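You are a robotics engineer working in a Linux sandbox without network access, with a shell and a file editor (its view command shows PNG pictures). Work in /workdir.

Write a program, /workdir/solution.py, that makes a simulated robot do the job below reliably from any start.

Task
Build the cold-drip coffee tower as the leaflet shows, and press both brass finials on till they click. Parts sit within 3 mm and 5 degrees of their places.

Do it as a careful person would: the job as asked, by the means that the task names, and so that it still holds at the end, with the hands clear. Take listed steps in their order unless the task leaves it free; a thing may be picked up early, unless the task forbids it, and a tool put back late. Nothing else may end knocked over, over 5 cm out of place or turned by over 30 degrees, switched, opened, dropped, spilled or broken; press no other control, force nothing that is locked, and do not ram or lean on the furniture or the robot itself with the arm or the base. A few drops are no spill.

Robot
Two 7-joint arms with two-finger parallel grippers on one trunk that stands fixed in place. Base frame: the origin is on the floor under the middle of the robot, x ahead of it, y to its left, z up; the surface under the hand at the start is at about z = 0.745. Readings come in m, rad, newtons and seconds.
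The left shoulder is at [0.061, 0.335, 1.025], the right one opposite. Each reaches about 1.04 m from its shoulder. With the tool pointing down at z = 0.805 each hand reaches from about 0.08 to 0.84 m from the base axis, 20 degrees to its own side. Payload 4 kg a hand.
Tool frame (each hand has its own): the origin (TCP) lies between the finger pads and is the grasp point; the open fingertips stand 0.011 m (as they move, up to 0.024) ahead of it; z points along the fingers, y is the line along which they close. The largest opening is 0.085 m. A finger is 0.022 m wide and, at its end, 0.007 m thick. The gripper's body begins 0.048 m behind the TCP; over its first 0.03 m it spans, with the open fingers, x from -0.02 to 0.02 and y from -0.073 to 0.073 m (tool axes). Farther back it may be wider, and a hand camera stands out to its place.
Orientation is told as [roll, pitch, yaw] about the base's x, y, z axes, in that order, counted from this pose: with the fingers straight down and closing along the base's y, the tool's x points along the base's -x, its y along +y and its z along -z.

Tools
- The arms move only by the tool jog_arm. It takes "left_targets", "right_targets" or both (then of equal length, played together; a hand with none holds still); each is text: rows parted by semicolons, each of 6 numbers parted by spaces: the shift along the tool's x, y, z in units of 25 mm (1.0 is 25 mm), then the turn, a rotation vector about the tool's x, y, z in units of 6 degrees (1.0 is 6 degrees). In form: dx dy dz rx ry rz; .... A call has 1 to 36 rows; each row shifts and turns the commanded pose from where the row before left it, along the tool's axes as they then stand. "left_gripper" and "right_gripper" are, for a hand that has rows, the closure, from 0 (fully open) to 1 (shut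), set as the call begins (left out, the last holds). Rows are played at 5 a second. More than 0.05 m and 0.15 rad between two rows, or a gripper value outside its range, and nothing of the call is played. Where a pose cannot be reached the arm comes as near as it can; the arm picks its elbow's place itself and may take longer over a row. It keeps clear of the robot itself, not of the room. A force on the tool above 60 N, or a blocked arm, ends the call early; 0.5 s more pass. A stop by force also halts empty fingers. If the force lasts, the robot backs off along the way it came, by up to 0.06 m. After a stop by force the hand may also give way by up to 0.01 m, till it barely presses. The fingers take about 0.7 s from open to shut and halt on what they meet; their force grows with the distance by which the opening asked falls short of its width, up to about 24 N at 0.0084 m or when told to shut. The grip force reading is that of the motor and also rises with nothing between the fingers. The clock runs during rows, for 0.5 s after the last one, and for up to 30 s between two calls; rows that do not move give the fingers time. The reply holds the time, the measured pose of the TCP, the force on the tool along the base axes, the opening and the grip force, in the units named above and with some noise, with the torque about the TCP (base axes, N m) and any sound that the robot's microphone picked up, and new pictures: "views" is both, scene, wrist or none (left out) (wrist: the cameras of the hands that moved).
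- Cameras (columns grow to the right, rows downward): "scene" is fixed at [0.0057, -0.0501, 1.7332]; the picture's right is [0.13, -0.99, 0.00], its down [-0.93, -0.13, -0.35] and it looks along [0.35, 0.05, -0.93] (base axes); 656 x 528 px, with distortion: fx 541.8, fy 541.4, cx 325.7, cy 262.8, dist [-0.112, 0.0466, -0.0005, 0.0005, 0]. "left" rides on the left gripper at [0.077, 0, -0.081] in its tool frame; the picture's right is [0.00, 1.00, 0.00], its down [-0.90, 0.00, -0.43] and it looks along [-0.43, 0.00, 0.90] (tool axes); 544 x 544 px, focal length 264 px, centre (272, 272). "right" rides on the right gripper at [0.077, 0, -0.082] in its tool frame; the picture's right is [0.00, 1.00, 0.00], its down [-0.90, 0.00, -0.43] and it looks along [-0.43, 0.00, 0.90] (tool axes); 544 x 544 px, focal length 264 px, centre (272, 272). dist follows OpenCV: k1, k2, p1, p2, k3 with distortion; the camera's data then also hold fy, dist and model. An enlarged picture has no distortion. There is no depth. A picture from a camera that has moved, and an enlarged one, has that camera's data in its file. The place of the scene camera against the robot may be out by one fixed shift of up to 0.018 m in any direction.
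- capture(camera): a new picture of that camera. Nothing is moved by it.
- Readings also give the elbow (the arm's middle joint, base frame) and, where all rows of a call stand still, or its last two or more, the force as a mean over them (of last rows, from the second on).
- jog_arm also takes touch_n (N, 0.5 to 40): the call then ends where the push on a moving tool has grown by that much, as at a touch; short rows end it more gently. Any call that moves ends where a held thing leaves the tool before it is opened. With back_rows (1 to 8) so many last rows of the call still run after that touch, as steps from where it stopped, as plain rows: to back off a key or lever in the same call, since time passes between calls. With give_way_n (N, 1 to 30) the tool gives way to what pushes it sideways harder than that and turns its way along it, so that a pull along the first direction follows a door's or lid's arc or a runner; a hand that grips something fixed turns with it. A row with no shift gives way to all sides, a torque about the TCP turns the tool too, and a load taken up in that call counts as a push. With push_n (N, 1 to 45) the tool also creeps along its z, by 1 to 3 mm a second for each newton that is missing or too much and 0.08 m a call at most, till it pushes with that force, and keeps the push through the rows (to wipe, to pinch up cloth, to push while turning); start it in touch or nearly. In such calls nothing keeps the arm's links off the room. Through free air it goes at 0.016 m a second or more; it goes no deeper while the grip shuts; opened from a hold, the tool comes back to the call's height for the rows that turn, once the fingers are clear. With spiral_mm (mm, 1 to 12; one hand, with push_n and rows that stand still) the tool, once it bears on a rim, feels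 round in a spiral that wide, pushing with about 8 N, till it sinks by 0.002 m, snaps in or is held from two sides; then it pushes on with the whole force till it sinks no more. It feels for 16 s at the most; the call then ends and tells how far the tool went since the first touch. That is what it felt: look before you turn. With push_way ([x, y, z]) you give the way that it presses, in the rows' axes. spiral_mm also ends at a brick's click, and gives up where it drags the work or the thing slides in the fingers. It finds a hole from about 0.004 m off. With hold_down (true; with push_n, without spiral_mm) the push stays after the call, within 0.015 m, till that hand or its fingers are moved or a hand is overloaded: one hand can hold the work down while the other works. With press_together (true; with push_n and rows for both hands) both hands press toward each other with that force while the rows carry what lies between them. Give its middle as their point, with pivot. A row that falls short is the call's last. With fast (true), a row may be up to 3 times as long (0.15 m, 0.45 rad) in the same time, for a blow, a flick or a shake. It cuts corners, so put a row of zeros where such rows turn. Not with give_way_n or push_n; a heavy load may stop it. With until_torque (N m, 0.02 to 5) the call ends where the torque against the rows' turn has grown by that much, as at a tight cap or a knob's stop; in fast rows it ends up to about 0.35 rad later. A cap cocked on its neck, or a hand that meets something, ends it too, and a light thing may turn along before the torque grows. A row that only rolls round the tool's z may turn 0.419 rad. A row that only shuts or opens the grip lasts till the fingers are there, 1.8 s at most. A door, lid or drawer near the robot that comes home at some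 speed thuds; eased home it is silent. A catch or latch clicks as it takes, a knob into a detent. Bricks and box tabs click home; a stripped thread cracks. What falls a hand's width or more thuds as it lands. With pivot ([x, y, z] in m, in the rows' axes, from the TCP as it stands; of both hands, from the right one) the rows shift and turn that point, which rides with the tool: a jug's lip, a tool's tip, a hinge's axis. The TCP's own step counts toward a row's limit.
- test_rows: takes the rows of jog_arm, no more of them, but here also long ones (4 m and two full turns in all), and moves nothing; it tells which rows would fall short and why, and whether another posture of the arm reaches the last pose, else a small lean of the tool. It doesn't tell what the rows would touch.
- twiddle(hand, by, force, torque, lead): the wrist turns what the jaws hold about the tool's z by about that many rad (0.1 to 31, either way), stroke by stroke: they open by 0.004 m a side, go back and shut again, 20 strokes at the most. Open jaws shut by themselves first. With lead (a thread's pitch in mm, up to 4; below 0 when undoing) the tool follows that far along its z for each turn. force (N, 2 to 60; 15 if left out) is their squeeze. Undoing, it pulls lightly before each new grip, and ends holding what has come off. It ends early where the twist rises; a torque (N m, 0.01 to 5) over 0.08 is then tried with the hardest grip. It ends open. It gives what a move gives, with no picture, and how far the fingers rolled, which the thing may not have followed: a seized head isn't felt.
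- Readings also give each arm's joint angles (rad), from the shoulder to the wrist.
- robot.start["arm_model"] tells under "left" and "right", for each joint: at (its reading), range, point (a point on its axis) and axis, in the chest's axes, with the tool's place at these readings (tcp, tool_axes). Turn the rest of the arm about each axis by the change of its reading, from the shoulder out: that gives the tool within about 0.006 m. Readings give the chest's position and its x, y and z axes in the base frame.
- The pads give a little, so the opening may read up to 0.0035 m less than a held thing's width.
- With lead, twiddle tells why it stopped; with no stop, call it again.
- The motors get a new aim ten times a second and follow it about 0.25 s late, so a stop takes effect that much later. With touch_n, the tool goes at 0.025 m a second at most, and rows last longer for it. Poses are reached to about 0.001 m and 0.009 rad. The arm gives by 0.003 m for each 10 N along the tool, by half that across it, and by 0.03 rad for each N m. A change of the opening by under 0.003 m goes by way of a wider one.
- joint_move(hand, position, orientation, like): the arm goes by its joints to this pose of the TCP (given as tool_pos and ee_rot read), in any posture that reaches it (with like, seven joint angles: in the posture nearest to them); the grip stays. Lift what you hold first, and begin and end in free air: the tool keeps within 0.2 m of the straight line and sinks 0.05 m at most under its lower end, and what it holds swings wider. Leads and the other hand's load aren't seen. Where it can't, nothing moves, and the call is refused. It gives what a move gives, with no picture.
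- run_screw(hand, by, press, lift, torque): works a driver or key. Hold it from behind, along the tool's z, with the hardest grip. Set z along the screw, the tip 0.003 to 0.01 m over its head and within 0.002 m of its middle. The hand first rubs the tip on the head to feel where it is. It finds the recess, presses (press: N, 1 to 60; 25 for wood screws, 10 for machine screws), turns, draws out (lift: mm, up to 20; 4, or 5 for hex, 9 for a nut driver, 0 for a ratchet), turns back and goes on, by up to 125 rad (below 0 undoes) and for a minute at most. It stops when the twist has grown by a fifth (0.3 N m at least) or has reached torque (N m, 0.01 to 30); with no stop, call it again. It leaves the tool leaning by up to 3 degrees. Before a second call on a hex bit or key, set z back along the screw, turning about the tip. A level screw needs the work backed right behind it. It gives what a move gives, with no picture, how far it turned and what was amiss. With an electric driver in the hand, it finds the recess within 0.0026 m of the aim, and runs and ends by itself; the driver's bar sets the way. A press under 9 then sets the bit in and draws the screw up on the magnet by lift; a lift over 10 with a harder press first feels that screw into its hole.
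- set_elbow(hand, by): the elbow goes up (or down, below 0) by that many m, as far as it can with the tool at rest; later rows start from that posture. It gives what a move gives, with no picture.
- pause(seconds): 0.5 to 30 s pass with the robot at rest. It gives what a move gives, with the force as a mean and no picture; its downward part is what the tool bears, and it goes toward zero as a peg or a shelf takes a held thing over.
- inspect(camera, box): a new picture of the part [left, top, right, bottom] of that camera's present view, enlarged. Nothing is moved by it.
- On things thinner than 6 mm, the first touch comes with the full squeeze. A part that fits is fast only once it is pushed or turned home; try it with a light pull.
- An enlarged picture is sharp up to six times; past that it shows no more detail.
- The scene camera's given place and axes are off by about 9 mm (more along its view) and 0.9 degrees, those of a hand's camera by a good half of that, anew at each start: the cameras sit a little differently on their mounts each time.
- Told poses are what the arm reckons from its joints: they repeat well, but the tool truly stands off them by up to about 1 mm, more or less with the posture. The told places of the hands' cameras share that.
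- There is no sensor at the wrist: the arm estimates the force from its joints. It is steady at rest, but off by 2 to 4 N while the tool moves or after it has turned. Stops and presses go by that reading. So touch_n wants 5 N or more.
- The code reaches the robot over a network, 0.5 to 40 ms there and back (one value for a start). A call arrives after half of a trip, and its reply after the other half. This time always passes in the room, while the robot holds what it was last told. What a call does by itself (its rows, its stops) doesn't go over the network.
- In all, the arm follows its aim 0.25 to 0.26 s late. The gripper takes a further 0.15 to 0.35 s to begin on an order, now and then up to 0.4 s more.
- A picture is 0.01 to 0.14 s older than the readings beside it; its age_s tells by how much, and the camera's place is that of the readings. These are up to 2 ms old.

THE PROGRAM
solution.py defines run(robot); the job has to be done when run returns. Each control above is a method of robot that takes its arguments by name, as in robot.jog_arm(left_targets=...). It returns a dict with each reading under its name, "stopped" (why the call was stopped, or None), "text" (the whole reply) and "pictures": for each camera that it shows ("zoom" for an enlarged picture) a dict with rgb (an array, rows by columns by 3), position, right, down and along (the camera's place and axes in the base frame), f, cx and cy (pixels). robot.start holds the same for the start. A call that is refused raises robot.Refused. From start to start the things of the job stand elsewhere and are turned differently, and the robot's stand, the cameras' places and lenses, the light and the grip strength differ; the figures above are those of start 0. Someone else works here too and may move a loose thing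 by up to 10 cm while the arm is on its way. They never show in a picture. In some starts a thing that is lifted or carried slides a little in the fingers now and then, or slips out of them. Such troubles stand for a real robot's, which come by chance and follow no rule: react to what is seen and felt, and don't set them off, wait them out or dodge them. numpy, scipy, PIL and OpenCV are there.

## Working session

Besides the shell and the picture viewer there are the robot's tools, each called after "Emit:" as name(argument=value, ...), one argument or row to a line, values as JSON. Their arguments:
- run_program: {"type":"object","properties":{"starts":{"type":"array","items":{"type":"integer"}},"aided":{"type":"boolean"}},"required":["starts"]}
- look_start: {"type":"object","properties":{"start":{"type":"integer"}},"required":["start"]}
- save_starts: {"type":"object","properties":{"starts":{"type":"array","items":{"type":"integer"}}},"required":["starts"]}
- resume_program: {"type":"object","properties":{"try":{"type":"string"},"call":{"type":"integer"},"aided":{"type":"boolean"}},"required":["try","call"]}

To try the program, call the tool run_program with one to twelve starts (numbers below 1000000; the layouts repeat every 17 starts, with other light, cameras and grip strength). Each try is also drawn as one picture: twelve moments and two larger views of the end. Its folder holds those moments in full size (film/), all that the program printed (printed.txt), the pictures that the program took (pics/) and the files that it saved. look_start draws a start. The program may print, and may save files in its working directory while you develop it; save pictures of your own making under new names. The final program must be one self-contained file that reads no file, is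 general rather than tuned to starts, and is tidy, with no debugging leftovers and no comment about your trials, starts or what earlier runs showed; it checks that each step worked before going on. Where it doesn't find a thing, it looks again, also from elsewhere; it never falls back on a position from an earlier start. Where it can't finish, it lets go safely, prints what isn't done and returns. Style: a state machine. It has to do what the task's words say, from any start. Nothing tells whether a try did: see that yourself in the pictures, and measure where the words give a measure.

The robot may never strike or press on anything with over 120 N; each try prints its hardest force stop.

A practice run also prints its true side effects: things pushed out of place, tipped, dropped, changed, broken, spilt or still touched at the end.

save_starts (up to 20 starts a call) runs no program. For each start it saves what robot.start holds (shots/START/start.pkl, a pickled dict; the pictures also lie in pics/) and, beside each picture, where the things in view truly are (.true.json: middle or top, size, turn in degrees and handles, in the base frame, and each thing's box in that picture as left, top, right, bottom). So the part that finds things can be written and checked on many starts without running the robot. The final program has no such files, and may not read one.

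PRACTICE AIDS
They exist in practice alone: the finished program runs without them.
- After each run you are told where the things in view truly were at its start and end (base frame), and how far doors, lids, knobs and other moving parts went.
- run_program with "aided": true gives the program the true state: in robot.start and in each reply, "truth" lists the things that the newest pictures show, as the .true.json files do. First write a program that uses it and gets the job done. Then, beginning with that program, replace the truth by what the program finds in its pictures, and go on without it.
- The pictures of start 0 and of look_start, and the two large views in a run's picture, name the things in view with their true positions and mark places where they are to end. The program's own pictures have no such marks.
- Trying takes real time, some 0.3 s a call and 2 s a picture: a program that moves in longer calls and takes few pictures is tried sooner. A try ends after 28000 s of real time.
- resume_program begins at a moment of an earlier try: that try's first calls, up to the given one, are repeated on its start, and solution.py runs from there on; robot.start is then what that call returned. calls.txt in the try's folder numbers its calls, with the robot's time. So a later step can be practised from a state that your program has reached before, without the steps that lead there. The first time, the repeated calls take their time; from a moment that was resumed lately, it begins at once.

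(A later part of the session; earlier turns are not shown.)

Emit:
run_program(
  starts=[29,32,34,36,37,38],
  aided=true,
)

```text
start 29: the program ran to its end; ended at 1382 s after 753 calls; force stops 0; side effects: none; picture: runs/023_start29/film.png
truly, at the start (base frame, m): carafe middle [0.424, 0.46, 0.795], turned 70.0 degrees; long dark pillar middle [0.54, 0.295, 0.832], turned -90.0 degrees; short pale pillar middle [0.54, -0.085, 0.82], turned -90.0 degrees; tower shelf middle [0.335, 0.2, 0.774], turned -90.0 degrees; long dark pillar middle [0.54, 0.235, 0.832], turned -90.0 degrees; short pale pillar middle [0.54, -0.145, 0.82], turned -90.0 degrees; tower shelf middle [0.335, -0.05, 0.774], turned -90.0 degrees; short brew cylinder middle [0.338, 0.391, 0.794], turned 13.0 degrees; drip spreader middle [0.561, 0.356, 0.77], turned -73.0 degrees; tall water tank middle [0.627, -0.076, 0.804], turned 87.0 degrees; tank lid middle [0.447, -0.244, 0.766], turned -55.0 degrees; drip valve rod middle [0.335, -0.215, 0.816], turned -90.0 degrees; brass finial middle [0.585, -0.303, 0.757], turned 11.0 degrees; brass finial middle [0.409, -0.323, 0.757], turned 17.0 degrees; slate foot middle [0.495, 0.075, 0.775], turned -90.0 degrees; beige parts board middle [0.435, 0.075, 0.8], turned -90.0 degrees
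truly, at the end (base frame, m): carafe middle [0.496, 0.075, 0.827], turned -170.0 degrees; long dark pillar middle [0.495, 0.0, 0.852], turned 45.0 degrees; short pale pillar middle [0.495, 0.0, 0.975], turned -60.0 degrees; tower shelf middle [0.495, 0.076, 1.017], turned 90.0 degrees; long dark pillar middle [0.495, 0.15, 0.852], turned 120.0 degrees; short pale pillar middle [0.495, 0.15, 0.975], turned -121.0 degrees; tower shelf middle [0.495, 0.076, 0.907], turned -90.0 degrees; short brew cylinder middle [0.495, 0.075, 0.925], turned -171.0 degrees; drip spreader middle [0.495, 0.074, 0.968], turned 2.0 degrees; tall water tank middle [0.496, 0.076, 1.057], turned -14.0 degrees; tank lid middle [0.495, 0.076, 1.119], turned -102.0 degrees; drip valve rod middle [0.494, 0.075, 1.09], turned 62.0 degrees; brass finial middle [0.495, 0.15, 1.035], turned 129.0 degrees; brass finial middle [0.495, 0.0, 1.035], turned -135.0 degrees; drip tower leaflet middle [0.758, 0.338, 0.878], turned -99.0 degrees
588 Setback: the short brew cylinder is no longer where it was
1382 The tower is built and both finials clicked.

start 32: the program ran to its end; ended at 1165 s after 574 calls; force stops 0; side effects: none; picture: runs/023_start32/film.png
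truly, at the start (base frame, m): carafe middle [0.376, 0.22, 0.807], turned 152.0 degrees; long dark pillar middle [0.59, 0.145, 0.832], turned -90.0 degrees; short pale pillar middle [0.59, -0.235, 0.82], turned -90.0 degrees; tower shelf middle [0.385, 0.05, 0.774], turned -90.0 degrees; long dark pillar middle [0.59, 0.085, 0.832], turned -90.0 degrees; short pale pillar middle [0.59, -0.295, 0.82], turned -90.0 degrees; tower shelf middle [0.385, -0.2, 0.774], turned -90.0 degrees; short brew cylinder middle [0.607, 0.23, 0.794], turned -121.0 degrees; drip spreader middle [0.47, 0.121, 0.77], turned 10.0 degrees; tall water tank middle [0.525, -0.47, 0.804], turned -174.0 degrees; tank lid middle [0.466, -0.358, 0.766], turned 89.0 degrees; drip valve rod middle [0.385, -0.365, 0.816], turned -90.0 degrees; brass finial middle [0.676, -0.225, 0.757], turned -159.0 degrees; brass finial middle [0.394, -0.404, 0.769], turned 143.0 degrees; beige parts board middle [0.485, -0.075, 0.8], turned -90.0 degrees; slate foot middle [0.545, -0.075, 0.775], turned -90.0 degrees
truly, at the end (base frame, m): carafe middle [0.545, -0.074, 0.827], turned 2.0 degrees; long dark pillar middle [0.545, -0.15, 0.852], turned -105.0 degrees; short pale pillar middle [0.545, -0.15, 0.975], turned -120.0 degrees; tower shelf middle [0.545, -0.075, 0.907], turned -90.0 degrees; long dark pillar middle [0.545, 0.0, 0.852], turned 165.0 degrees; short pale pillar middle [0.545, 0.0, 0.975], turned 150.0 degrees; tower shelf middle [0.545, -0.075, 1.017], turned 90.0 degrees; short brew cylinder middle [0.545, -0.075, 0.925], turned -121.0 degrees; drip spreader middle [0.545, -0.076, 0.968], turned 24.0 degrees; tall water tank middle [0.545, -0.074, 1.057], turned -40.0 degrees; tank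 lid middle [0.544, -0.074, 1.119], turned -106.0 degrees; drip valve rod middle [0.544, -0.074, 1.09], turned 47.0 degrees; brass finial middle [0.545, 0.0, 1.035], turned 156.0 degrees; brass finial middle [0.545, -0.15, 1.035], turned 98.0 degrees
1166 The tower is built and both finials clicked.

start 34: the program ran to its end; ended at 1200 s after 610 calls; force stops 0; side effects: none; picture: runs/023_start34/film.png
truly, at the start (base frame, m): carafe middle [0.507, 0.274, 0.807], turned 99.0 degrees; long dark pillar middle [0.49, 0.195, 0.832], turned -90.0 degrees; short pale pillar middle [0.49, -0.185, 0.82], turned -90.0 degrees; tower shelf middle [0.285, 0.1, 0.774], turned -90.0 degrees; long dark pillar middle [0.49, 0.135, 0.832], turned -90.0 degrees; short pale pillar middle [0.49, -0.245, 0.82], turned -90.0 degrees; tower shelf middle [0.285, -0.15, 0.774], turned -90.0 degrees; short brew cylinder middle [0.365, 0.334, 0.782], turned -126.0 degrees; drip spreader middle [0.371, 0.22, 0.77], turned -117.0 degrees; tall water tank middle [0.559, -0.095, 0.804], turned -85.0 degrees; tank lid middle [0.436, -0.343, 0.766], turned -31.0 degrees; drip valve rod middle [0.285, -0.315, 0.816], turned -90.0 degrees; brass finial middle [0.551, -0.257, 0.757], turned -1.0 degrees; brass finial middle [0.567, -0.297, 0.757], turned 166.0 degrees; slate foot middle [0.445, -0.025, 0.775], turned -90.0 degrees; beige parts board middle [0.385, -0.025, 0.8], turned -90.0 degrees
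truly, at the end (base frame, m): carafe middle [0.445, -0.025, 0.827], turned -125.0 degrees; long dark pillar middle [0.445, -0.1, 0.852], turned -105.0 degrees; short pale pillar middle [0.445, -0.099, 0.975], turned -120.0 degrees; tower shelf middle [0.445, -0.025, 0.907], turned -90.0 degrees; long dark pillar middle [0.445, 0.05, 0.852], turned 135.0 degrees; short pale pillar middle [0.446, 0.051, 0.975], turned -77.0 degrees; tower shelf middle [0.446, -0.024, 1.017], turned -90.0 degrees; short brew cylinder middle [0.446, -0.024, 0.925], turned 39.0 degrees; drip spreader middle [0.446, -0.024, 0.968], turned 68.0 degrees; tall water tank middle [0.446, -0.023, 1.057], turned -85.0 degrees; tank lid middle [0.447, -0.023, 1.119], turned -16.0 degrees; drip valve rod middle [0.447, -0.022, 1.09], turned -148.0 degrees; brass finial middle [0.445, -0.099, 1.035], turned 90.0 degrees; brass finial middle [0.446, 0.051, 1.035], turned 135.0 degrees; drip tower leaflet middle [0.715, 0.208, 0.878], turned -79.0 degrees
757 Setback: the brass finial slipped out of the fingers
1200 The tower is built and both finials clicked.

start 36: the program ran to its end; ended at 1152 s after 604 calls; force stops 0; side effects: none; picture: runs/023_start36/film.png
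truly, at the start (base frame, m): carafe middle [0.442, 0.279, 0.807], turned -66.0 degrees; long dark pillar middle [0.49, 0.195, 0.832], turned -90.0 degrees; short pale pillar middle [0.49, -0.185, 0.82], turned -90.0 degrees; tower shelf middle [0.285, 0.1, 0.774], turned -90.0 degrees; long dark pillar middle [0.49, 0.135, 0.832], turned -90.0 degrees; short pale pillar middle [0.49, -0.245, 0.82], turned -90.0 degrees; tower shelf middle [0.285, -0.15, 0.774], turned -90.0 degrees; short brew cylinder middle [0.318, 0.274, 0.794], turned 160.0 degrees; drip spreader middle [0.411, 0.169, 0.77], turned -63.0 degrees; tall water tank middle [0.416, -0.276, 0.816], turned -151.0 degrees; tank lid middle [0.589, -0.309, 0.754], turned -91.0 degrees; drip valve rod middle [0.285, -0.315, 0.816], turned -90.0 degrees; brass finial middle [0.213, -0.142, 0.756], turned -92.0 degrees; brass finial middle [0.358, -0.187, 0.769], turned -152.0 degrees; drip tower leaflet middle [0.706, 0.178, 0.878], turned -104.0 degrees; slate foot middle [0.445, -0.025, 0.775], turned -90.0 degrees
truly, at the end (base frame, m): carafe middle [0.446, -0.025, 0.827], turned 69.0 degrees; long dark pillar middle [0.445, -0.1, 0.852], turned -105.0 degrees; short pale pillar middle [0.445, 0.051, 0.975], turned 180.0 degrees; tower shelf middle [0.446, -0.024, 0.907], turned -90.0 degrees; long dark pillar middle [0.445, 0.05, 0.852], turned 120.0 degrees; short pale pillar middle [0.445, -0.1, 0.975], turned -135.0 degrees; tower shelf middle [0.446, -0.025, 1.017], turned -90.0 degrees; short brew cylinder middle [0.446, -0.024, 0.925], turned -95.0 degrees; drip spreader middle [0.445, -0.024, 0.968], turned 87.0 degrees; tall water tank middle [0.446, -0.024, 1.057], turned -136.0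 degrees; tank lid middle [0.446, -0.024, 1.119], turned -1.0 degrees; drip valve rod middle [0.446, -0.024, 1.09], turned -150.0 degrees; brass finial middle [0.445, -0.1, 1.035], turned 90.0 degrees; brass finial middle [0.445, 0.051, 1.035], turned 118.0 degrees; drip tower leaflet middle [0.706, 0.178, 0.878], turned -104.0 degrees
1152 The tower is built and both finials clicked.

start 37: the program ran to its end; ended at 1085 s after 530 calls; force stops 0; side effects: none; picture: runs/023_start37/film.png
truly, at the start (base frame, m): carafe middle [0.466, 0.408, 0.775], turned 7.0 degrees; long dark pillar middle [0.49, 0.195, 0.832], turned -90.0 degrees; short pale pillar middle [0.49, -0.185, 0.82], turned -90.0 degrees; tower shelf middle [0.285, 0.1, 0.774], turned -90.0 degrees; long dark pillar middle [0.49, 0.135, 0.832], turned -90.0 degrees; short pale pillar middle [0.49, -0.245, 0.82], turned -90.0 degrees; tower shelf middle [0.285, -0.15, 0.774], turned -90.0 degrees; short brew cylinder middle [0.286, 0.243, 0.794], turned 110.0 degrees; drip spreader middle [0.416, 0.197, 0.77], turned 76.0 degrees; tall water tank middle [0.573, -0.153, 0.804], turned 124.0 degrees; tank lid middle [0.282, -0.415, 0.754], turned 142.0 degrees; drip valve rod middle [0.285, -0.315, 0.816], turned -90.0 degrees; brass finial middle [0.39, -0.395, 0.757], turned 9.0 degrees; brass finial middle [0.343, -0.235, 0.769], turned 12.0 degrees; slate foot middle [0.445, -0.025, 0.775], turned -90.0 degrees; beige parts board middle [0.385, -0.025, 0.8], turned -90.0 degrees
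truly, at the end (base frame, m): carafe middle [0.445, -0.024, 0.827], turned -38.0 degrees; long dark pillar middle [0.445, -0.1, 0.852], turned -105.0 degrees; short pale pillar middle [0.446, -0.1, 0.975], turned -80.0 degrees; tower shelf middle [0.445, -0.025, 0.907], turned -90.0 degrees; long dark pillar middle [0.445, 0.051, 0.852], turned 135.0 degrees; short pale pillar middle [0.445, 0.05, 0.975], turned -75.0 degrees; tower shelf middle [0.446, -0.024, 1.017], turned -90.0 degrees; short brew cylinder middle [0.445, -0.024, 0.925], turned 110.0 degrees; drip spreader middle [0.445, -0.025, 0.968], turned -104.0 degrees; tall water tank middle [0.446, -0.023, 1.057], turned 123.0 degrees; tank lid middle [0.446, -0.023, 1.119], turned 98.0 degrees; drip valve rod middle [0.446, -0.023, 1.09], turned -150.0 degrees; brass finial middle [0.445, 0.05, 1.035], turned 23.0 degrees; brass finial middle [0.446, -0.1, 1.035], turned -33.0 degrees
1085 The tower is built and both finials clicked.

start 38: the program ran to its end; ended at 1121 s after 540 calls; force stops 0; side effects: none; picture: runs/023_start38/film.png
truly, at the start (base frame, m): carafe middle [0.714, 0.335, 0.807], turned -117.0 degrees; long dark pillar middle [0.74, 0.245, 0.832], turned -90.0 degrees; short pale pillar middle [0.74, -0.135, 0.82], turned -90.0 degrees; tower shelf middle [0.535, 0.15, 0.774], turned -90.0 degrees; long dark pillar middle [0.74, 0.185, 0.832], turned -90.0 degrees; short pale pillar middle [0.74, -0.195, 0.82], turned -90.0 degrees; tower shelf middle [0.535, -0.1, 0.774], turned -90.0 degrees; short brew cylinder middle [0.621, 0.263, 0.794], turned -158.0 degrees; drip spreader middle [0.688, 0.42, 0.758], turned 76.0 degrees; tall water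 tank middle [0.809, -0.148, 0.804], turned 104.0 degrees; tank lid middle [0.6, -0.275, 0.766], turned 18.0 degrees; drip valve rod middle [0.535, -0.265, 0.816], turned -90.0 degrees; brass finial middle [0.493, -0.339, 0.757], turned 31.0 degrees; brass finial middle [0.713, -0.237, 0.769], turned 28.0 degrees; beige parts board middle [0.635, 0.025, 0.8], turned -90.0 degrees; slate foot middle [0.695, 0.025, 0.775], turned -90.0 degrees
truly, at the end (base frame, m): carafe middle [0.695, 0.025, 0.827], turned -26.0 degrees; long dark pillar middle [0.695, -0.05, 0.852], turned 1.0 degrees; short pale pillar middle [0.695, -0.05, 0.975], turned -45.0 degrees; tower shelf middle [0.696, 0.025, 1.017], turned -90.0 degrees; long dark pillar middle [0.695, 0.1, 0.852], turned 149.0 degrees; short pale pillar middle [0.695, 0.1, 0.975], turned -75.0 degrees; tower shelf middle [0.695, 0.025, 0.907], turned -90.0 degrees; short brew cylinder middle [0.696, 0.025, 0.925], turned 67.0 degrees; drip spreader middle [0.697, 0.024, 0.968], turned 135.0 degrees; tall water tank middle [0.696, 0.024, 1.057], turned 29.0 degrees; tank lid middle [0.696, 0.024, 1.119], turned -88.0 degrees; drip valve rod middle [0.695, 0.025, 1.09], turned 30.0 degrees; brass finial middle [0.695, -0.05, 1.035], turned 15.0 degrees; brass finial middle [0.695, 0.1, 1.035], turned 118.0 degrees
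363 Setback: no grasp reaches the drip spreader
1121 The tower is built and both finials clicked.
```

```bash
cd /workdir; ls; wc -l src/*.py; ls runs | tail -20; cat build.sh; cat exp/brief.sh
```

```text
build.sh
exp
log.txt
mont.py
pics
runs
shots
solution.py
src
src_022
start0
truthlib.py
   160 src/a_geometry.py
   152 src/b_parts.py
   182 src/c_arm.py
   217 src/d_views.py
   248 src/e_detect.py
   216 src/f_world.py
   315 src/g_search.py
   204 src/h_grasps.py
   134 src/i_hand.py
   448 src/j_job.py
  2276 total
020_start18
020_start19
020_start20
020_start22
021_start25
021_start27
021_start28
021_start81
022_start23
022_start29
022_start32
022_start43
022_start64
022_start67
023_start29
023_start32
023_start34
023_start36
023_start37
023_start38
#!/bin/bash
# usage: build.sh [extra files]  -> solution.py
cat src/*.py "$@" > solution.py
#!/bin/bash
# brief log: leaves out the lines that are unremarkable
python3 - "$@" <<'P'
import sys,re,glob
import numpy as np
for a in sys.argv[1:]:
  for f in sorted(glob.glob('/workdir/runs/%s*/log.txt'%a)):
    print('==',f.split('/')[-2])
    for l in open(f):
        l=l.rstrip(); w=l.split()
        if len(w)<2: continue
        nums=lambda key:np.array(re.search(key+r' \[([^\]]*)\]',l).group(1).split(),float)
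        if w[1]=='identify' and float(w[3])>0.1: continue
        if w[1]=='confirm' and w[2]=='True': continue
        if w[1]=='calibrate' and float(w[2])>0.55: continue
        if w[1]=='gauge' and np.abs(nums('slid')).max()<2.5 and float(re.search(r'([\d.]+) deg',l).group(1))<2: continue
        if w[1]=='down' and np.abs(nums('down')).max()<2.2 and 'NO TOUCH' not in l: continue
        if w[1]=='misfit' and float(re.search(r'\] ([\d.]+|inf) \[',l).group(1))<0.7: continue
        if w[1] in('WAKE','ORIENT','PRESS','FINISH') or 'heard: snap' in l: continue
        if w[1]=='PLAN': l=re.sub(r' bearers [1-9]','',l).replace('cost ','c').replace('call ','#'); l=re.sub(r'(long|short|tall water|tower|brass|drip|tank(?= lid)) ','',l); l=re.sub(r' cpu \d+','',l).replace(', ',',').replace('True','T').replace('False','F')
        if w[1]=='search': l=l[:400]
        print(re.sub(' +',' ',l))
P
```

```bash
cd /workdir; cat src/j_job.py
```

```text
# ---------------------------------------------------------------- the job

# Views of the table, round by round, for the left arm (the right one's mirror them):
# the target's place from the board's middle, then heading, lean and distance.
TABLE_VIEWS = [
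    [(0.02, 0.42, 0, 0, 0.46), (0.05, 0.36, 0, 40, 0.46), (0.02, 0.22, 0, 10, 0.46), (0.05, 0.10, -30, 30, 0.46)],
    [(0.25, 0.45, 0, 20, 0.42), (0.22, 0.15, -60, 30, 0.42), (-0.08, 0.48, 45, 10, 0.36), (-0.08, 0.16, -90, 10, 0.36)],
    [(0.12, 0.52, -45, 0, 0.34), (0.14, 0.28, -90, 20, 0.34), (-0.1, 0.32, -60, 0, 0.34), (0.0, 0.06, -120, 20, 0.38)]]
FOOT_VIEWS = [(-30, 40, 0.33), (-105, 30, 0.31), (-120, 0, 0.29), (30, 10, 0.29)]
# Where a part that does not go in is tried next: across and along the fingers' closing line.
FEELERS = [(0, 0), (0, 0), (0.0018, 0), (-0.0018, 0), (0, 0.0018), (0, -0.0018), (0.0035, 0), (-0.0035, 0)]
MOST_SETBACKS, MOST_ATTEMPTS = 14, 9


class Job:
    """The state machine. Each state is a method that gives the next state; a Setback leads to recover."""

    def __init__(self, robot):
        self.robot = robot
        left, right = Arm(robot, 'left'), Arm(robot, 'right')
        self.hands = [Hand(left, right), Hand(right, left)]
        self.world = self.transfer = self.step = self.bearers = None
        self.done, self.barred, self.attempts = {}, set(), dict.fromkeys(STEPS, 0)
        self.unclicked, self.setbacks, self.verified = set(), 0, False

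    def run(self):
        state = self.wake
        while state:
            try:
                state = state()
            except (Setback, self.robot.Refused) as trouble:
                print(f'Setback: {trouble}')
                self.setbacks += 1
                state = self.recover if self.setbacks <= MOST_SETBACKS else self.finish

    # ---- helpers

    def berth(self, step):
        return Berth(self.world.foot.pose @ frame((0, step.across / 1000, step.height / 1000)), step.depth / 1000)

    def source(self, thing):
        """The berth from which a loose thing is taken; in the stand and in the tower it has a way to rise."""
        depths = [step.depth / 1000 for step in STEPS if step.kind is thing.kind and
                  (np.linalg.norm(thing.pose[:3, 3] - self.berth(step).pose[:3, 3]) < step.depth / 1000 + 0.01 or
                   (step.kind is VALVE and thing.pose[2, 2] > 0.9))]
        return Berth(thing.pose, max(depths, default=0.015))

    def fixtures(self):
        return [self.world.foot, self.world.board] + self.world.parts(built=True)

    def call_up(self, hand):
        """Clears the way for one hand by sending the other home."""
        for other in self.hands:
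            if other is not hand:
                other.go_home()

    def tour(self, hand, stops, radius):
        """Views from each stop (target, heading, lean, distance) that the hand can get to."""
        self.call_up(hand)
        return [hand.shoot(ring(target[:2], radius, target[2], 0.05)[0])
                for target, heading, lean, distance in stops if hand.face(target, hand.arm.side * heading, lean, distance)]

    def table_views(self, turn_number):
        views = []
        for hand in self.hands:
            stops = [(place(self.world.board.pose, (x, hand.arm.side * y, 0.015)), *wish) for x, y, *wish in TABLE_VIEWS[turn_number]]
            views += self.tour(hand, stops, 0.29)
        return views

    def tower_views(self):
        """Views of what is built and of the place of the present step."""
        things = [self.world.foot, *self.world.parts(built=True)]
        things += [Thing(self.step.kind, self.berth(self.step).pose)] if self.step else []
        skin, views = np.vstack([place(thing.pose, thing.kind.skin) for thing in things]), []
        for hand in self.hands:
            self.call_up(hand)
            for heading, lean in ((-25, 70), (-60, 50)):
                if hand.face((skin.min(0) + skin.max(0)) / 2, hand.arm.side * heading, lean, 0.4):
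                    views.append(hand.shoot(skin))
        follow_shift(self.world, views)
        for view in views:
            anchor(view, self.fixtures())
        return views

    def bearers_of(self, step):
        """The foot and the parts of earlier steps that the part of this step rests on."""
        thing = Thing(step.kind, self.berth(step).pose)
        earlier = [self.world.foot] + [self.done[other] for other in STEPS[:STEPS.index(step)] if other in self.done]
        return [lower for lower in earlier if overlap(thing, lower.solids()) > -0.002]

    def covered(self, step):
        """Whether the part of a later step is in the way of lifting the part of this one."""
        later = [solid for other in STEPS[STEPS.index(step) + 1:] if other in self.done for solid in self.done[other].solids()]
        berth = self.berth(step)
        return any(overlap(Thing(step.kind, shifted(berth.pose, UP * rise)), later) > 0
                   for rise in np.linspace(0.005, berth.depth + HOVER, 4))

    def unbuild(self, step, pose=None):
        """Marks a step as not done; its part counts as loose at the pose, or else as lost."""
        thing = self.done.pop(step)
        thing.built = False
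        if pose is None:
            self.world.things.remove(thing)
        else:
            thing.pose = pose

    def audit(self, views):
        """Undoes, from the top down, the steps whose parts are no longer in their places.

        A part that was lost on its way may have fallen into its place, or nearly.
        """
        for step in reversed([step for step in STEPS if step in self.done]):
            thing = self.done[step]
            if not self.covered(step):
                share, pose = misfit(self.world, thing, views, trusted=True)
                if share > 1:
                    print(f'The {thing.kind.name} is not in its place.')
                    self.unbuild(step, pose if share < np.inf else None)
        if self.step and self.step not in self.done and self.step.kind in self.missing():
            thing = Thing(self.step.kind, self.berth(self.step).pose)
            share, pose = misfit(self.world, thing, views, trusted=False)
            if share < np.inf:
                self.world.things.append(thing)
                thing.built, self.done[self.step] = True, thing
                if share > 1 or thing.kind is FINIAL:
                    self.unbuild(self.step, pose)

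    def missing(self):
        kinds = [step.kind for step in STEPS]
        for thing in self.world.things[3:]:
            kinds.remove(thing.kind)
        return kinds

    def take_stock(self, views, askew):
        """Checks the loose parts against the views and looks for those that are not accounted for; gives weak finds too."""
        world = self.world
        for thing in world.parts(built=False):
            if not stays(world, thing, views):
                world.things.remove(thing)
        for kind, at in STOCK:
            thing = Thing(kind, world.board.pose @ frame(at))
            if kind in self.missing() and all(np.linalg.norm(thing.middle() - other.middle()) > 0.02 for other in world.things):
                if pinpoint(world, thing, best_views(thing.middle(), views, 5)).merit > 0.05:
                    world.things.append(thing)
        offers = search(world, self.missing(), views, askew) if self.missing() else []
        found = best_set(world, self.missing(), offers)
        world.things += found
        for thing in found:
            polish(world, thing, views)
            pinpoint(world, thing, best_views(thing.middle(), views, 5))
        return [thing for merit, thing in offers if merit > -0.2]

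    def follow_up(self, hints):
        """Looks closely where the views hint at a missing part, and keeps what is there; gives the new views."""
        views, tried = [], []
        for thing in hints:
            if len(tried) < 3 and thing.kind in self.missing() and not clashes(thing, self.world.things[3:] + tried):
                tried.append(Thing(thing.kind, thing.pose))
                hand = min(self.hands, key=lambda hand: np.linalg.norm(hand.arm.home[:3, 3] - thing.middle()))
                self.call_up(hand)
                if hand.face(thing.middle(), 0, 20, 0.26, thing):
                    views.append(hand.shoot(cube(thing.middle(), thing.kind.extent + 0.012)))
                    if identify(self.world, thing, views[-1:]) > 0.08:
                        self.world.things.append(thing)
        return views

    # ---- states

    def wake(self):
        """Brings both arms to the home posture, over everything on the table."""
        for hand in self.hands:
            arm = hand.arm
            arm.move([shifted(arm.aim, UP * max(0.0, 1.12 - arm.aim[2, 3]))], rest=0)
            arm.swing(HOME_JOINTS)
            arm.move([shifted(arm.home, 0.04 * min(self.setbacks, 3) * np.array([(-1) ** self.setbacks, -arm.side, 1]))])
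        return self.orient

    def orient(self):
        """Finds the foot, the board and the leaflet, and learns how the cameras sit on their mounts."""
        for hand in self.hands:
            hand.study_fingers()
        first = [hand.shoot() for hand in self.hands]
        world = find_fixtures(first)
        views, feet = [], []
        for hand in self.hands:
            hand.world = world
        for hand, view in zip(self.hands, first):
            stops = [(place(world.board.pose, (x, hand.arm.side * y, 0.015)), *wish) for x, y, *wish in TABLE_VIEWS[0]]
            own = [view] + self.tour(hand, stops, 0.29)
            calibrate(hand.lens, own, world)
            refit(world.leaflet, first + views + own, (), (0.03, 0.03, 0.001), (0.001, 0.001, 0.2), (0.02, 0.012, 0.008, 0.005, 0.003))
            close = self.tour(hand, [(world.foot.middle(), *wish) for wish in FOOT_VIEWS], 0.15)
            foot, support = calibrate(hand.lens, own + close, world)
            if support < 0.4 or len(close) < 2:
                raise Setback(f'the {hand.arm.name} camera does not show the foot clearly')
            views += own
            feet.append(foot)
        world.foot.pose = between(*feet, [0.5])[0]
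        world.board.pose = frame((*world.board.pose[:2, 3], world.foot.pose[2, 3] - 0.012), world.foot.pose[:3, :3])
        refit(world.board, views, world.foot.opaque(), (0.01, 0.01, 0.0002), (1e-4, 1e-4, 0.03), (0.008, 0.005, 0.003, 0.002, 0.001))
        self.world = world
        return functools.partial(self.survey, views)

    def survey(self, views):
        """Accounts for every part; while one is missing it looks again from other places."""
        for number in range(len(TABLE_VIEWS)):
            fresh = self.table_views(number) if number else views
            for view in fresh:
                anchor(view, self.fixtures(), self.world.opaque(self.fixtures()))
            views = [*views, *fresh] if number else fresh
            views = views + self.follow_up(self.take_stock(views, askew=number > 0))
            if not self.missing():
                return self.plan
        print('Not found: ' + ', '.join(kind.name for kind in self.missing()))
        return self.plan

    def review(self, upset=False):
        """Looks the tower over from both sides; after an upset, or if a part is missing, the table too."""
        views = self.tower_views()
        self.audit(views)
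        self.verified = len(self.done) == len(STEPS)
        if self.verified:
            return self.finish
        return functools.partial(self.survey, views + self.table_views(0)) if upset or self.missing() else self.plan

    def plan(self):
        """Picks the next step of the leaflet, and a part, a hand and a grasp for it."""
        self.step = next((step for step in STEPS if step not in self.done), None)
        if self.step is None:
            return self.review
        things = [thing for thing in self.world.parts(built=False) if thing.kind is self.step.kind]
        self.attempts[self.step] += 1 if things else MOST_ATTEMPTS // 2
        if self.attempts[self.step] > MOST_ATTEMPTS:
            return self.finish
        if not things:
            raise Setback(f'the {self.step.kind.name} is not in sight')
        goal = self.berth(self.step)
        things.sort(key=lambda thing: np.linalg.norm(thing.pose[:3, 3] - goal.pose[:3, 3]))
        if np.linalg.norm(things[0].pose[:3, 3] - goal.pose[:3, 3]) < 0.05:
            things = things[:1]
        self.transfer = cheapest_transfer(((Site(hand, thing, self.source(thing)), Site(hand, thing, goal))
                                           for thing in things for hand in self.hands), barred=self.barred)
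        self.bearers = self.bearers_of(self.step)
        for thing in things:
            if self.transfer is None:
                self.transfer, self.bearers = detour(self.hands, thing, self.source(thing), goal, self.barred), []
        if self.transfer is None:
            self.barred.clear()
            raise Setback(f'no grasp reaches the {self.step.kind.name}')
        return self.overlook

    def overlook(self):
        """Looks at the part and its neighbours from above before the hand goes down among them."""
        world, transfer = self.world, self.transfer
        hand, thing, ahead = transfer.hand, transfer.thing, transfer.take[:3, 2] + 0.01 * transfer.take[:3, 0]
        self.call_up(hand)
        hand.arm.grip(WIDEST, 1)
        if not hand.face(thing.middle(), np.degrees(np.arctan2(ahead[1], ahead[0])), 20, 0.26, thing):
            return functools.partial(self.approach, [])
        wide = hand.shoot(ring(thing.middle()[:2], 0.24, thing.middle()[2], 0.05)[0])
        anchor(wide, self.fixtures(), world.opaque(self.fixtures()))
        for other in world.parts(built=False):
            if other is not thing and np.linalg.norm(other.middle() - thing.middle()) < 0.3 and not stays(world, other, [wide]):
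                if not stays(world, other, [hand.shoot(cube(other.middle(), other.kind.extent + 0.01))]):
                    raise Setback(f'the {other.kind.name} is no longer where it was')
        close = hand.shoot(cube(thing.middle(), thing.kind.extent + 0.012))
        close.drift = wide.drift
        return functools.partial(self.approach, [close]) if self.confirm([close]) else self.plan

    def confirm(self, views):
        """Finds the part in the views; True if the planned grasp still suits it."""
        transfer = self.transfer
        thing = transfer.thing
        if identify(self.world, thing, views) < -0.03 or not stays(self.world, thing, views[-1:]):
            self.world.things.remove(thing)
            raise Setback(f'the {thing.kind.name} is no longer where it was')
        thing.pose = aligned(thing.kind, thing.pose, transfer.source.pose)
        shift, angle = offset(thing.kind, thing.pose, transfer.source.pose)
        return max(np.linalg.norm(shift[:2]) / 0.005, abs(shift[2]) / 0.002, angle / (6 * DEG)) < max(1, self.attempts[self.step] / 3)

    def approach(self, views):
        """Brings the open hand just short of the part and looks once more."""
        transfer = self.transfer
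        hand, thing = transfer.hand, transfer.thing
        hand.arm.grip(gape(thing.kind), 1)
        lifted = shifted(transfer.take, UP * (transfer.source.depth + HOVER))
        if not hand.travel(standoff(transfer.take), [transfer.take, lifted]):
            self.barred.add((hand, thing, transfer.grasp.attitude))
            return self.plan
        view, seen = hand.shoot(cube(thing.middle(), thing.kind.extent + 0.012)), Thing(thing.kind, thing.pose)
        refit(seen, [view], self.world.opaque([thing]), (0.002, 0.002, 0.0012), 1e-3, (0.003, 0.002, 0.001, 0.0006))
        view.drift = frame((thing.middle() - seen.middle()) * bool(views))
        if not self.confirm([*views, view]):
            return self.plan
        return functools.partial(self.take, inverse(view.drift) @ thing.pose)

    def take(self, pose):
        """Grips the part, which stands at this pose for the arm, and lifts it free."""
        transfer = self.transfer
        hand, thing, arm = transfer.hand, transfer.thing, transfer.hand.arm
        take = pose @ inverse(transfer.source.pose) @ transfer.take
        arrived = arm.move([standoff(take), take], step=0.012, touch_n=12) and arm.grip(0, 5)
        if not arrived or not hand.holds(thing.kind):
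            self.barred.add((hand, thing, transfer.grasp.attitude))
            arm.grip(gape(thing.kind))
            arm.move([standoff(arm.aim)], step=0.012)
            raise Setback(f'the fingers did not close on the {thing.kind.name}')
        hand.load, hand.hold = thing, inverse(arm.pose) @ pose
        hand.hold[1, 3] -= place(hand.hold, UP * WAISTS[thing.kind].best / 1000)[1]
        transfer.source, transfer.take = Berth(thing.pose, transfer.source.depth), take
        if not arm.move([shifted(take, UP * (transfer.source.depth + HOVER))], step=0.012) or not hand.holds(thing.kind):
            raise Setback(f'the {thing.kind.name} slipped out of the fingers')
        return self.carry

    def carry(self):
        """Carries the part to a place over its berth, with room to sag if it can; if there is no way, it is put back."""
        transfer = self.transfer
        hand, over = transfer.hand, shifted(transfer.leave, UP * (transfer.goal.depth + HOVER))
        if not hand.travel(shifted(over, UP * SAG), [transfer.leave], by_home=False) and not hand.travel(over, [transfer.leave]):
            if transfer.goal is transfer.source:
                raise Setback(f'no way leads on with the {transfer.thing.kind.name}')
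            return self.put_back
        return self.seat

    def put_back(self):
        """Makes the place that the part came from its goal."""
        transfer = self.transfer
        hand, thing = transfer.hand, transfer.thing
        self.barred.add((hand, thing, transfer.grasp.attitude))
        transfer.leave = aligned(thing.kind, transfer.source.pose, transfer.take @ hand.hold) @ inverse(hand.hold)
        transfer.goal, self.bearers = transfer.source, []
        return self.carry

    def seat(self):
        """Lowers the part into its berth by sight and touch; where it catches, it is lifted and tried a little aside."""
        transfer = self.transfer
        hand, arm, goal, kind = transfer.hand, transfer.hand.arm, transfer.goal, transfer.thing.kind
        turned = angle_between(transfer.source.pose[:3, 2], UP) > 0.1 or angle_between(goal.pose[:3, 2], UP) > 0.1
        hover, clicks = UP * (goal.depth + HOVER), arm.clicks
        for number, feeler in enumerate(FEELERS):
            seated = hand.gauge(goal, self.bearers, 0.005 if turned and not number else 0.002)
            distance, angle = gap(shifted(seated, UP * max(hover[2], arm.aim[2, 3] - seated[2, 3])), arm.aim)
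            if distance > 0.012 or angle > 8 * DEG:
                if not hand.fits(seated) or not hand.travel(shifted(seated, hover), [seated]):
                    break
                seated = hand.gauge(goal, self.bearers, 0.002)
            left = self.lower(seated, *feeler)
            if self.bearers and -0.008 < left < min(0.008, goal.depth / 2) + 0.0004 * number:
                return functools.partial(self.press, clicks) if kind is FINIAL else self.release
            if not self.bearers and (left < 0.006 or number > 1):
                return self.release
            arm.move([shifted(arm.aim, UP * max(0.01, goal.depth + HOVER - left))], step=0.004)
        if goal is transfer.source:
            raise Setback(f'the {kind.name} cannot be put back')
        return self.put_back

    def lower(self, seated, across, along):
        """Goes down until the part touches, with a last look just over the berth; gives the height that is left."""
        hand, goal = self.transfer.hand, self.transfer.goal
        arm, ready = hand.arm, UP * (goal.depth + 0.004)
        if arm.move([shifted(seated, ready)], step=0.008, swing=0.04, touch_n=8):
            lag = arm.aim[:3, 3] - arm.pose[:3, 3]
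            seated = hand.gauge(goal, self.bearers, 0.0005)
            closing = unit(seated[:3, 1] * (1, 1, 0))
            aim = shifted(seated, lag + along * closing + across * np.cross(closing, UP))
            if arm.move([shifted(aim, ready)], step=0.004, swing=0.04, rest=1, touch_n=8):
                arm.move([shifted(aim, -UP * 0.02)], step=0.002 if hand.load.kind is VALVE else 0.001, rest=0, touch_n=6)
        hand.expect_load()
        return arm.pose[2, 3] - seated[2, 3]

    def press(self, clicks):
        """Presses the finial on until it clicks."""
        arm = self.transfer.hand.arm
        for force in (12, 16, 20):
            if arm.clicks == clicks:
                arm.play([arm.aim] * 6, push_n=force, push_way=(-arm.aim[2, :3]).tolist())
        if arm.clicks == clicks:
            self.unclicked.add(self.step)
        else:
            self.unclicked.discard(self.step)
        arm.play([arm.aim] * 2)
        return self.release

    def release(self):
        """Opens the fingers and draws the hand back."""
        transfer = self.transfer
        hand, thing = transfer.hand, transfer.thing
        hand.arm.grip(gape(thing.kind))
        hand.load, thing.pose = None, transfer.goal.pose
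        hand.arm.move([standoff(hand.arm.aim)], step=0.012)
        if not self.bearers:
            return self.recover if transfer.goal is transfer.source else self.plan
        thing.built, self.done[self.step] = True, thing
        return self.check

    def check(self):
        """Looks whether the part that was just left sits in its place; in doubt, also from the sides."""
        world, hand, thing = self.world, self.transfer.hand, self.transfer.thing
        view = hand.shoot(cube(thing.middle(), thing.kind.extent + 0.03))
        anchor(view, [other for other in self.fixtures() if other is not thing], thing.opaque())
        if self.step in self.unclicked:
            self.unbuild(self.step, thing.pose)
            return self.review
        return self.review if misfit(world, thing, [view], trusted=False)[0] > 1 else self.plan

    def recover(self):
        """Empties the hands, takes them out of the way and finds out how things stand now."""
        if self.world is None:
            return self.wake
        for hand in self.hands:
            if hand.load is not None and hand.holds(hand.load.kind) and self.transfer.goal is not self.transfer.source:
                return self.put_back
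            self.empty(hand)
        for hand in self.hands:
            hand.go_home()
        return functools.partial(self.review, upset=True)

    def empty(self, hand):
        """Opens the hand; a part that it still holds is first lowered until it rests."""
        thing, arm = hand.load, hand.arm
        if thing is not None:
            if arm.opening > 0.003:
                arm.move([shifted(arm.aim, UP * (TABLE_HEIGHT - arm.aim[2, 3]))], step=0.003, touch_n=6)
            arm.grip(gape(thing.kind))
            arm.move([shifted(arm.aim, UP * 0.03 - 0.03 * arm.aim[:3, 2])], step=0.01, touch_n=12)
            self.world.things.remove(thing)
            hand.load = None

    def finish(self):
        """Lets go, takes the hands clear and tells how the job stands."""
        for hand in self.hands if self.world else ():
            try:
                self.empty(hand)
                hand.go_home()
            except (Setback, self.robot.Refused) as trouble:
                print(f'The {hand.arm.name} hand did not get home: {trouble}')
        undone = [step.kind.name for step in STEPS if step not in self.done]
        if undone:
            print('Not done: ' + ', '.join(undone))
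        else:
            print('The tower is built and both finials clicked.' if self.verified else 'The tower is built, but not checked.')
        return None


def run(robot):
    Job(robot).run()
```

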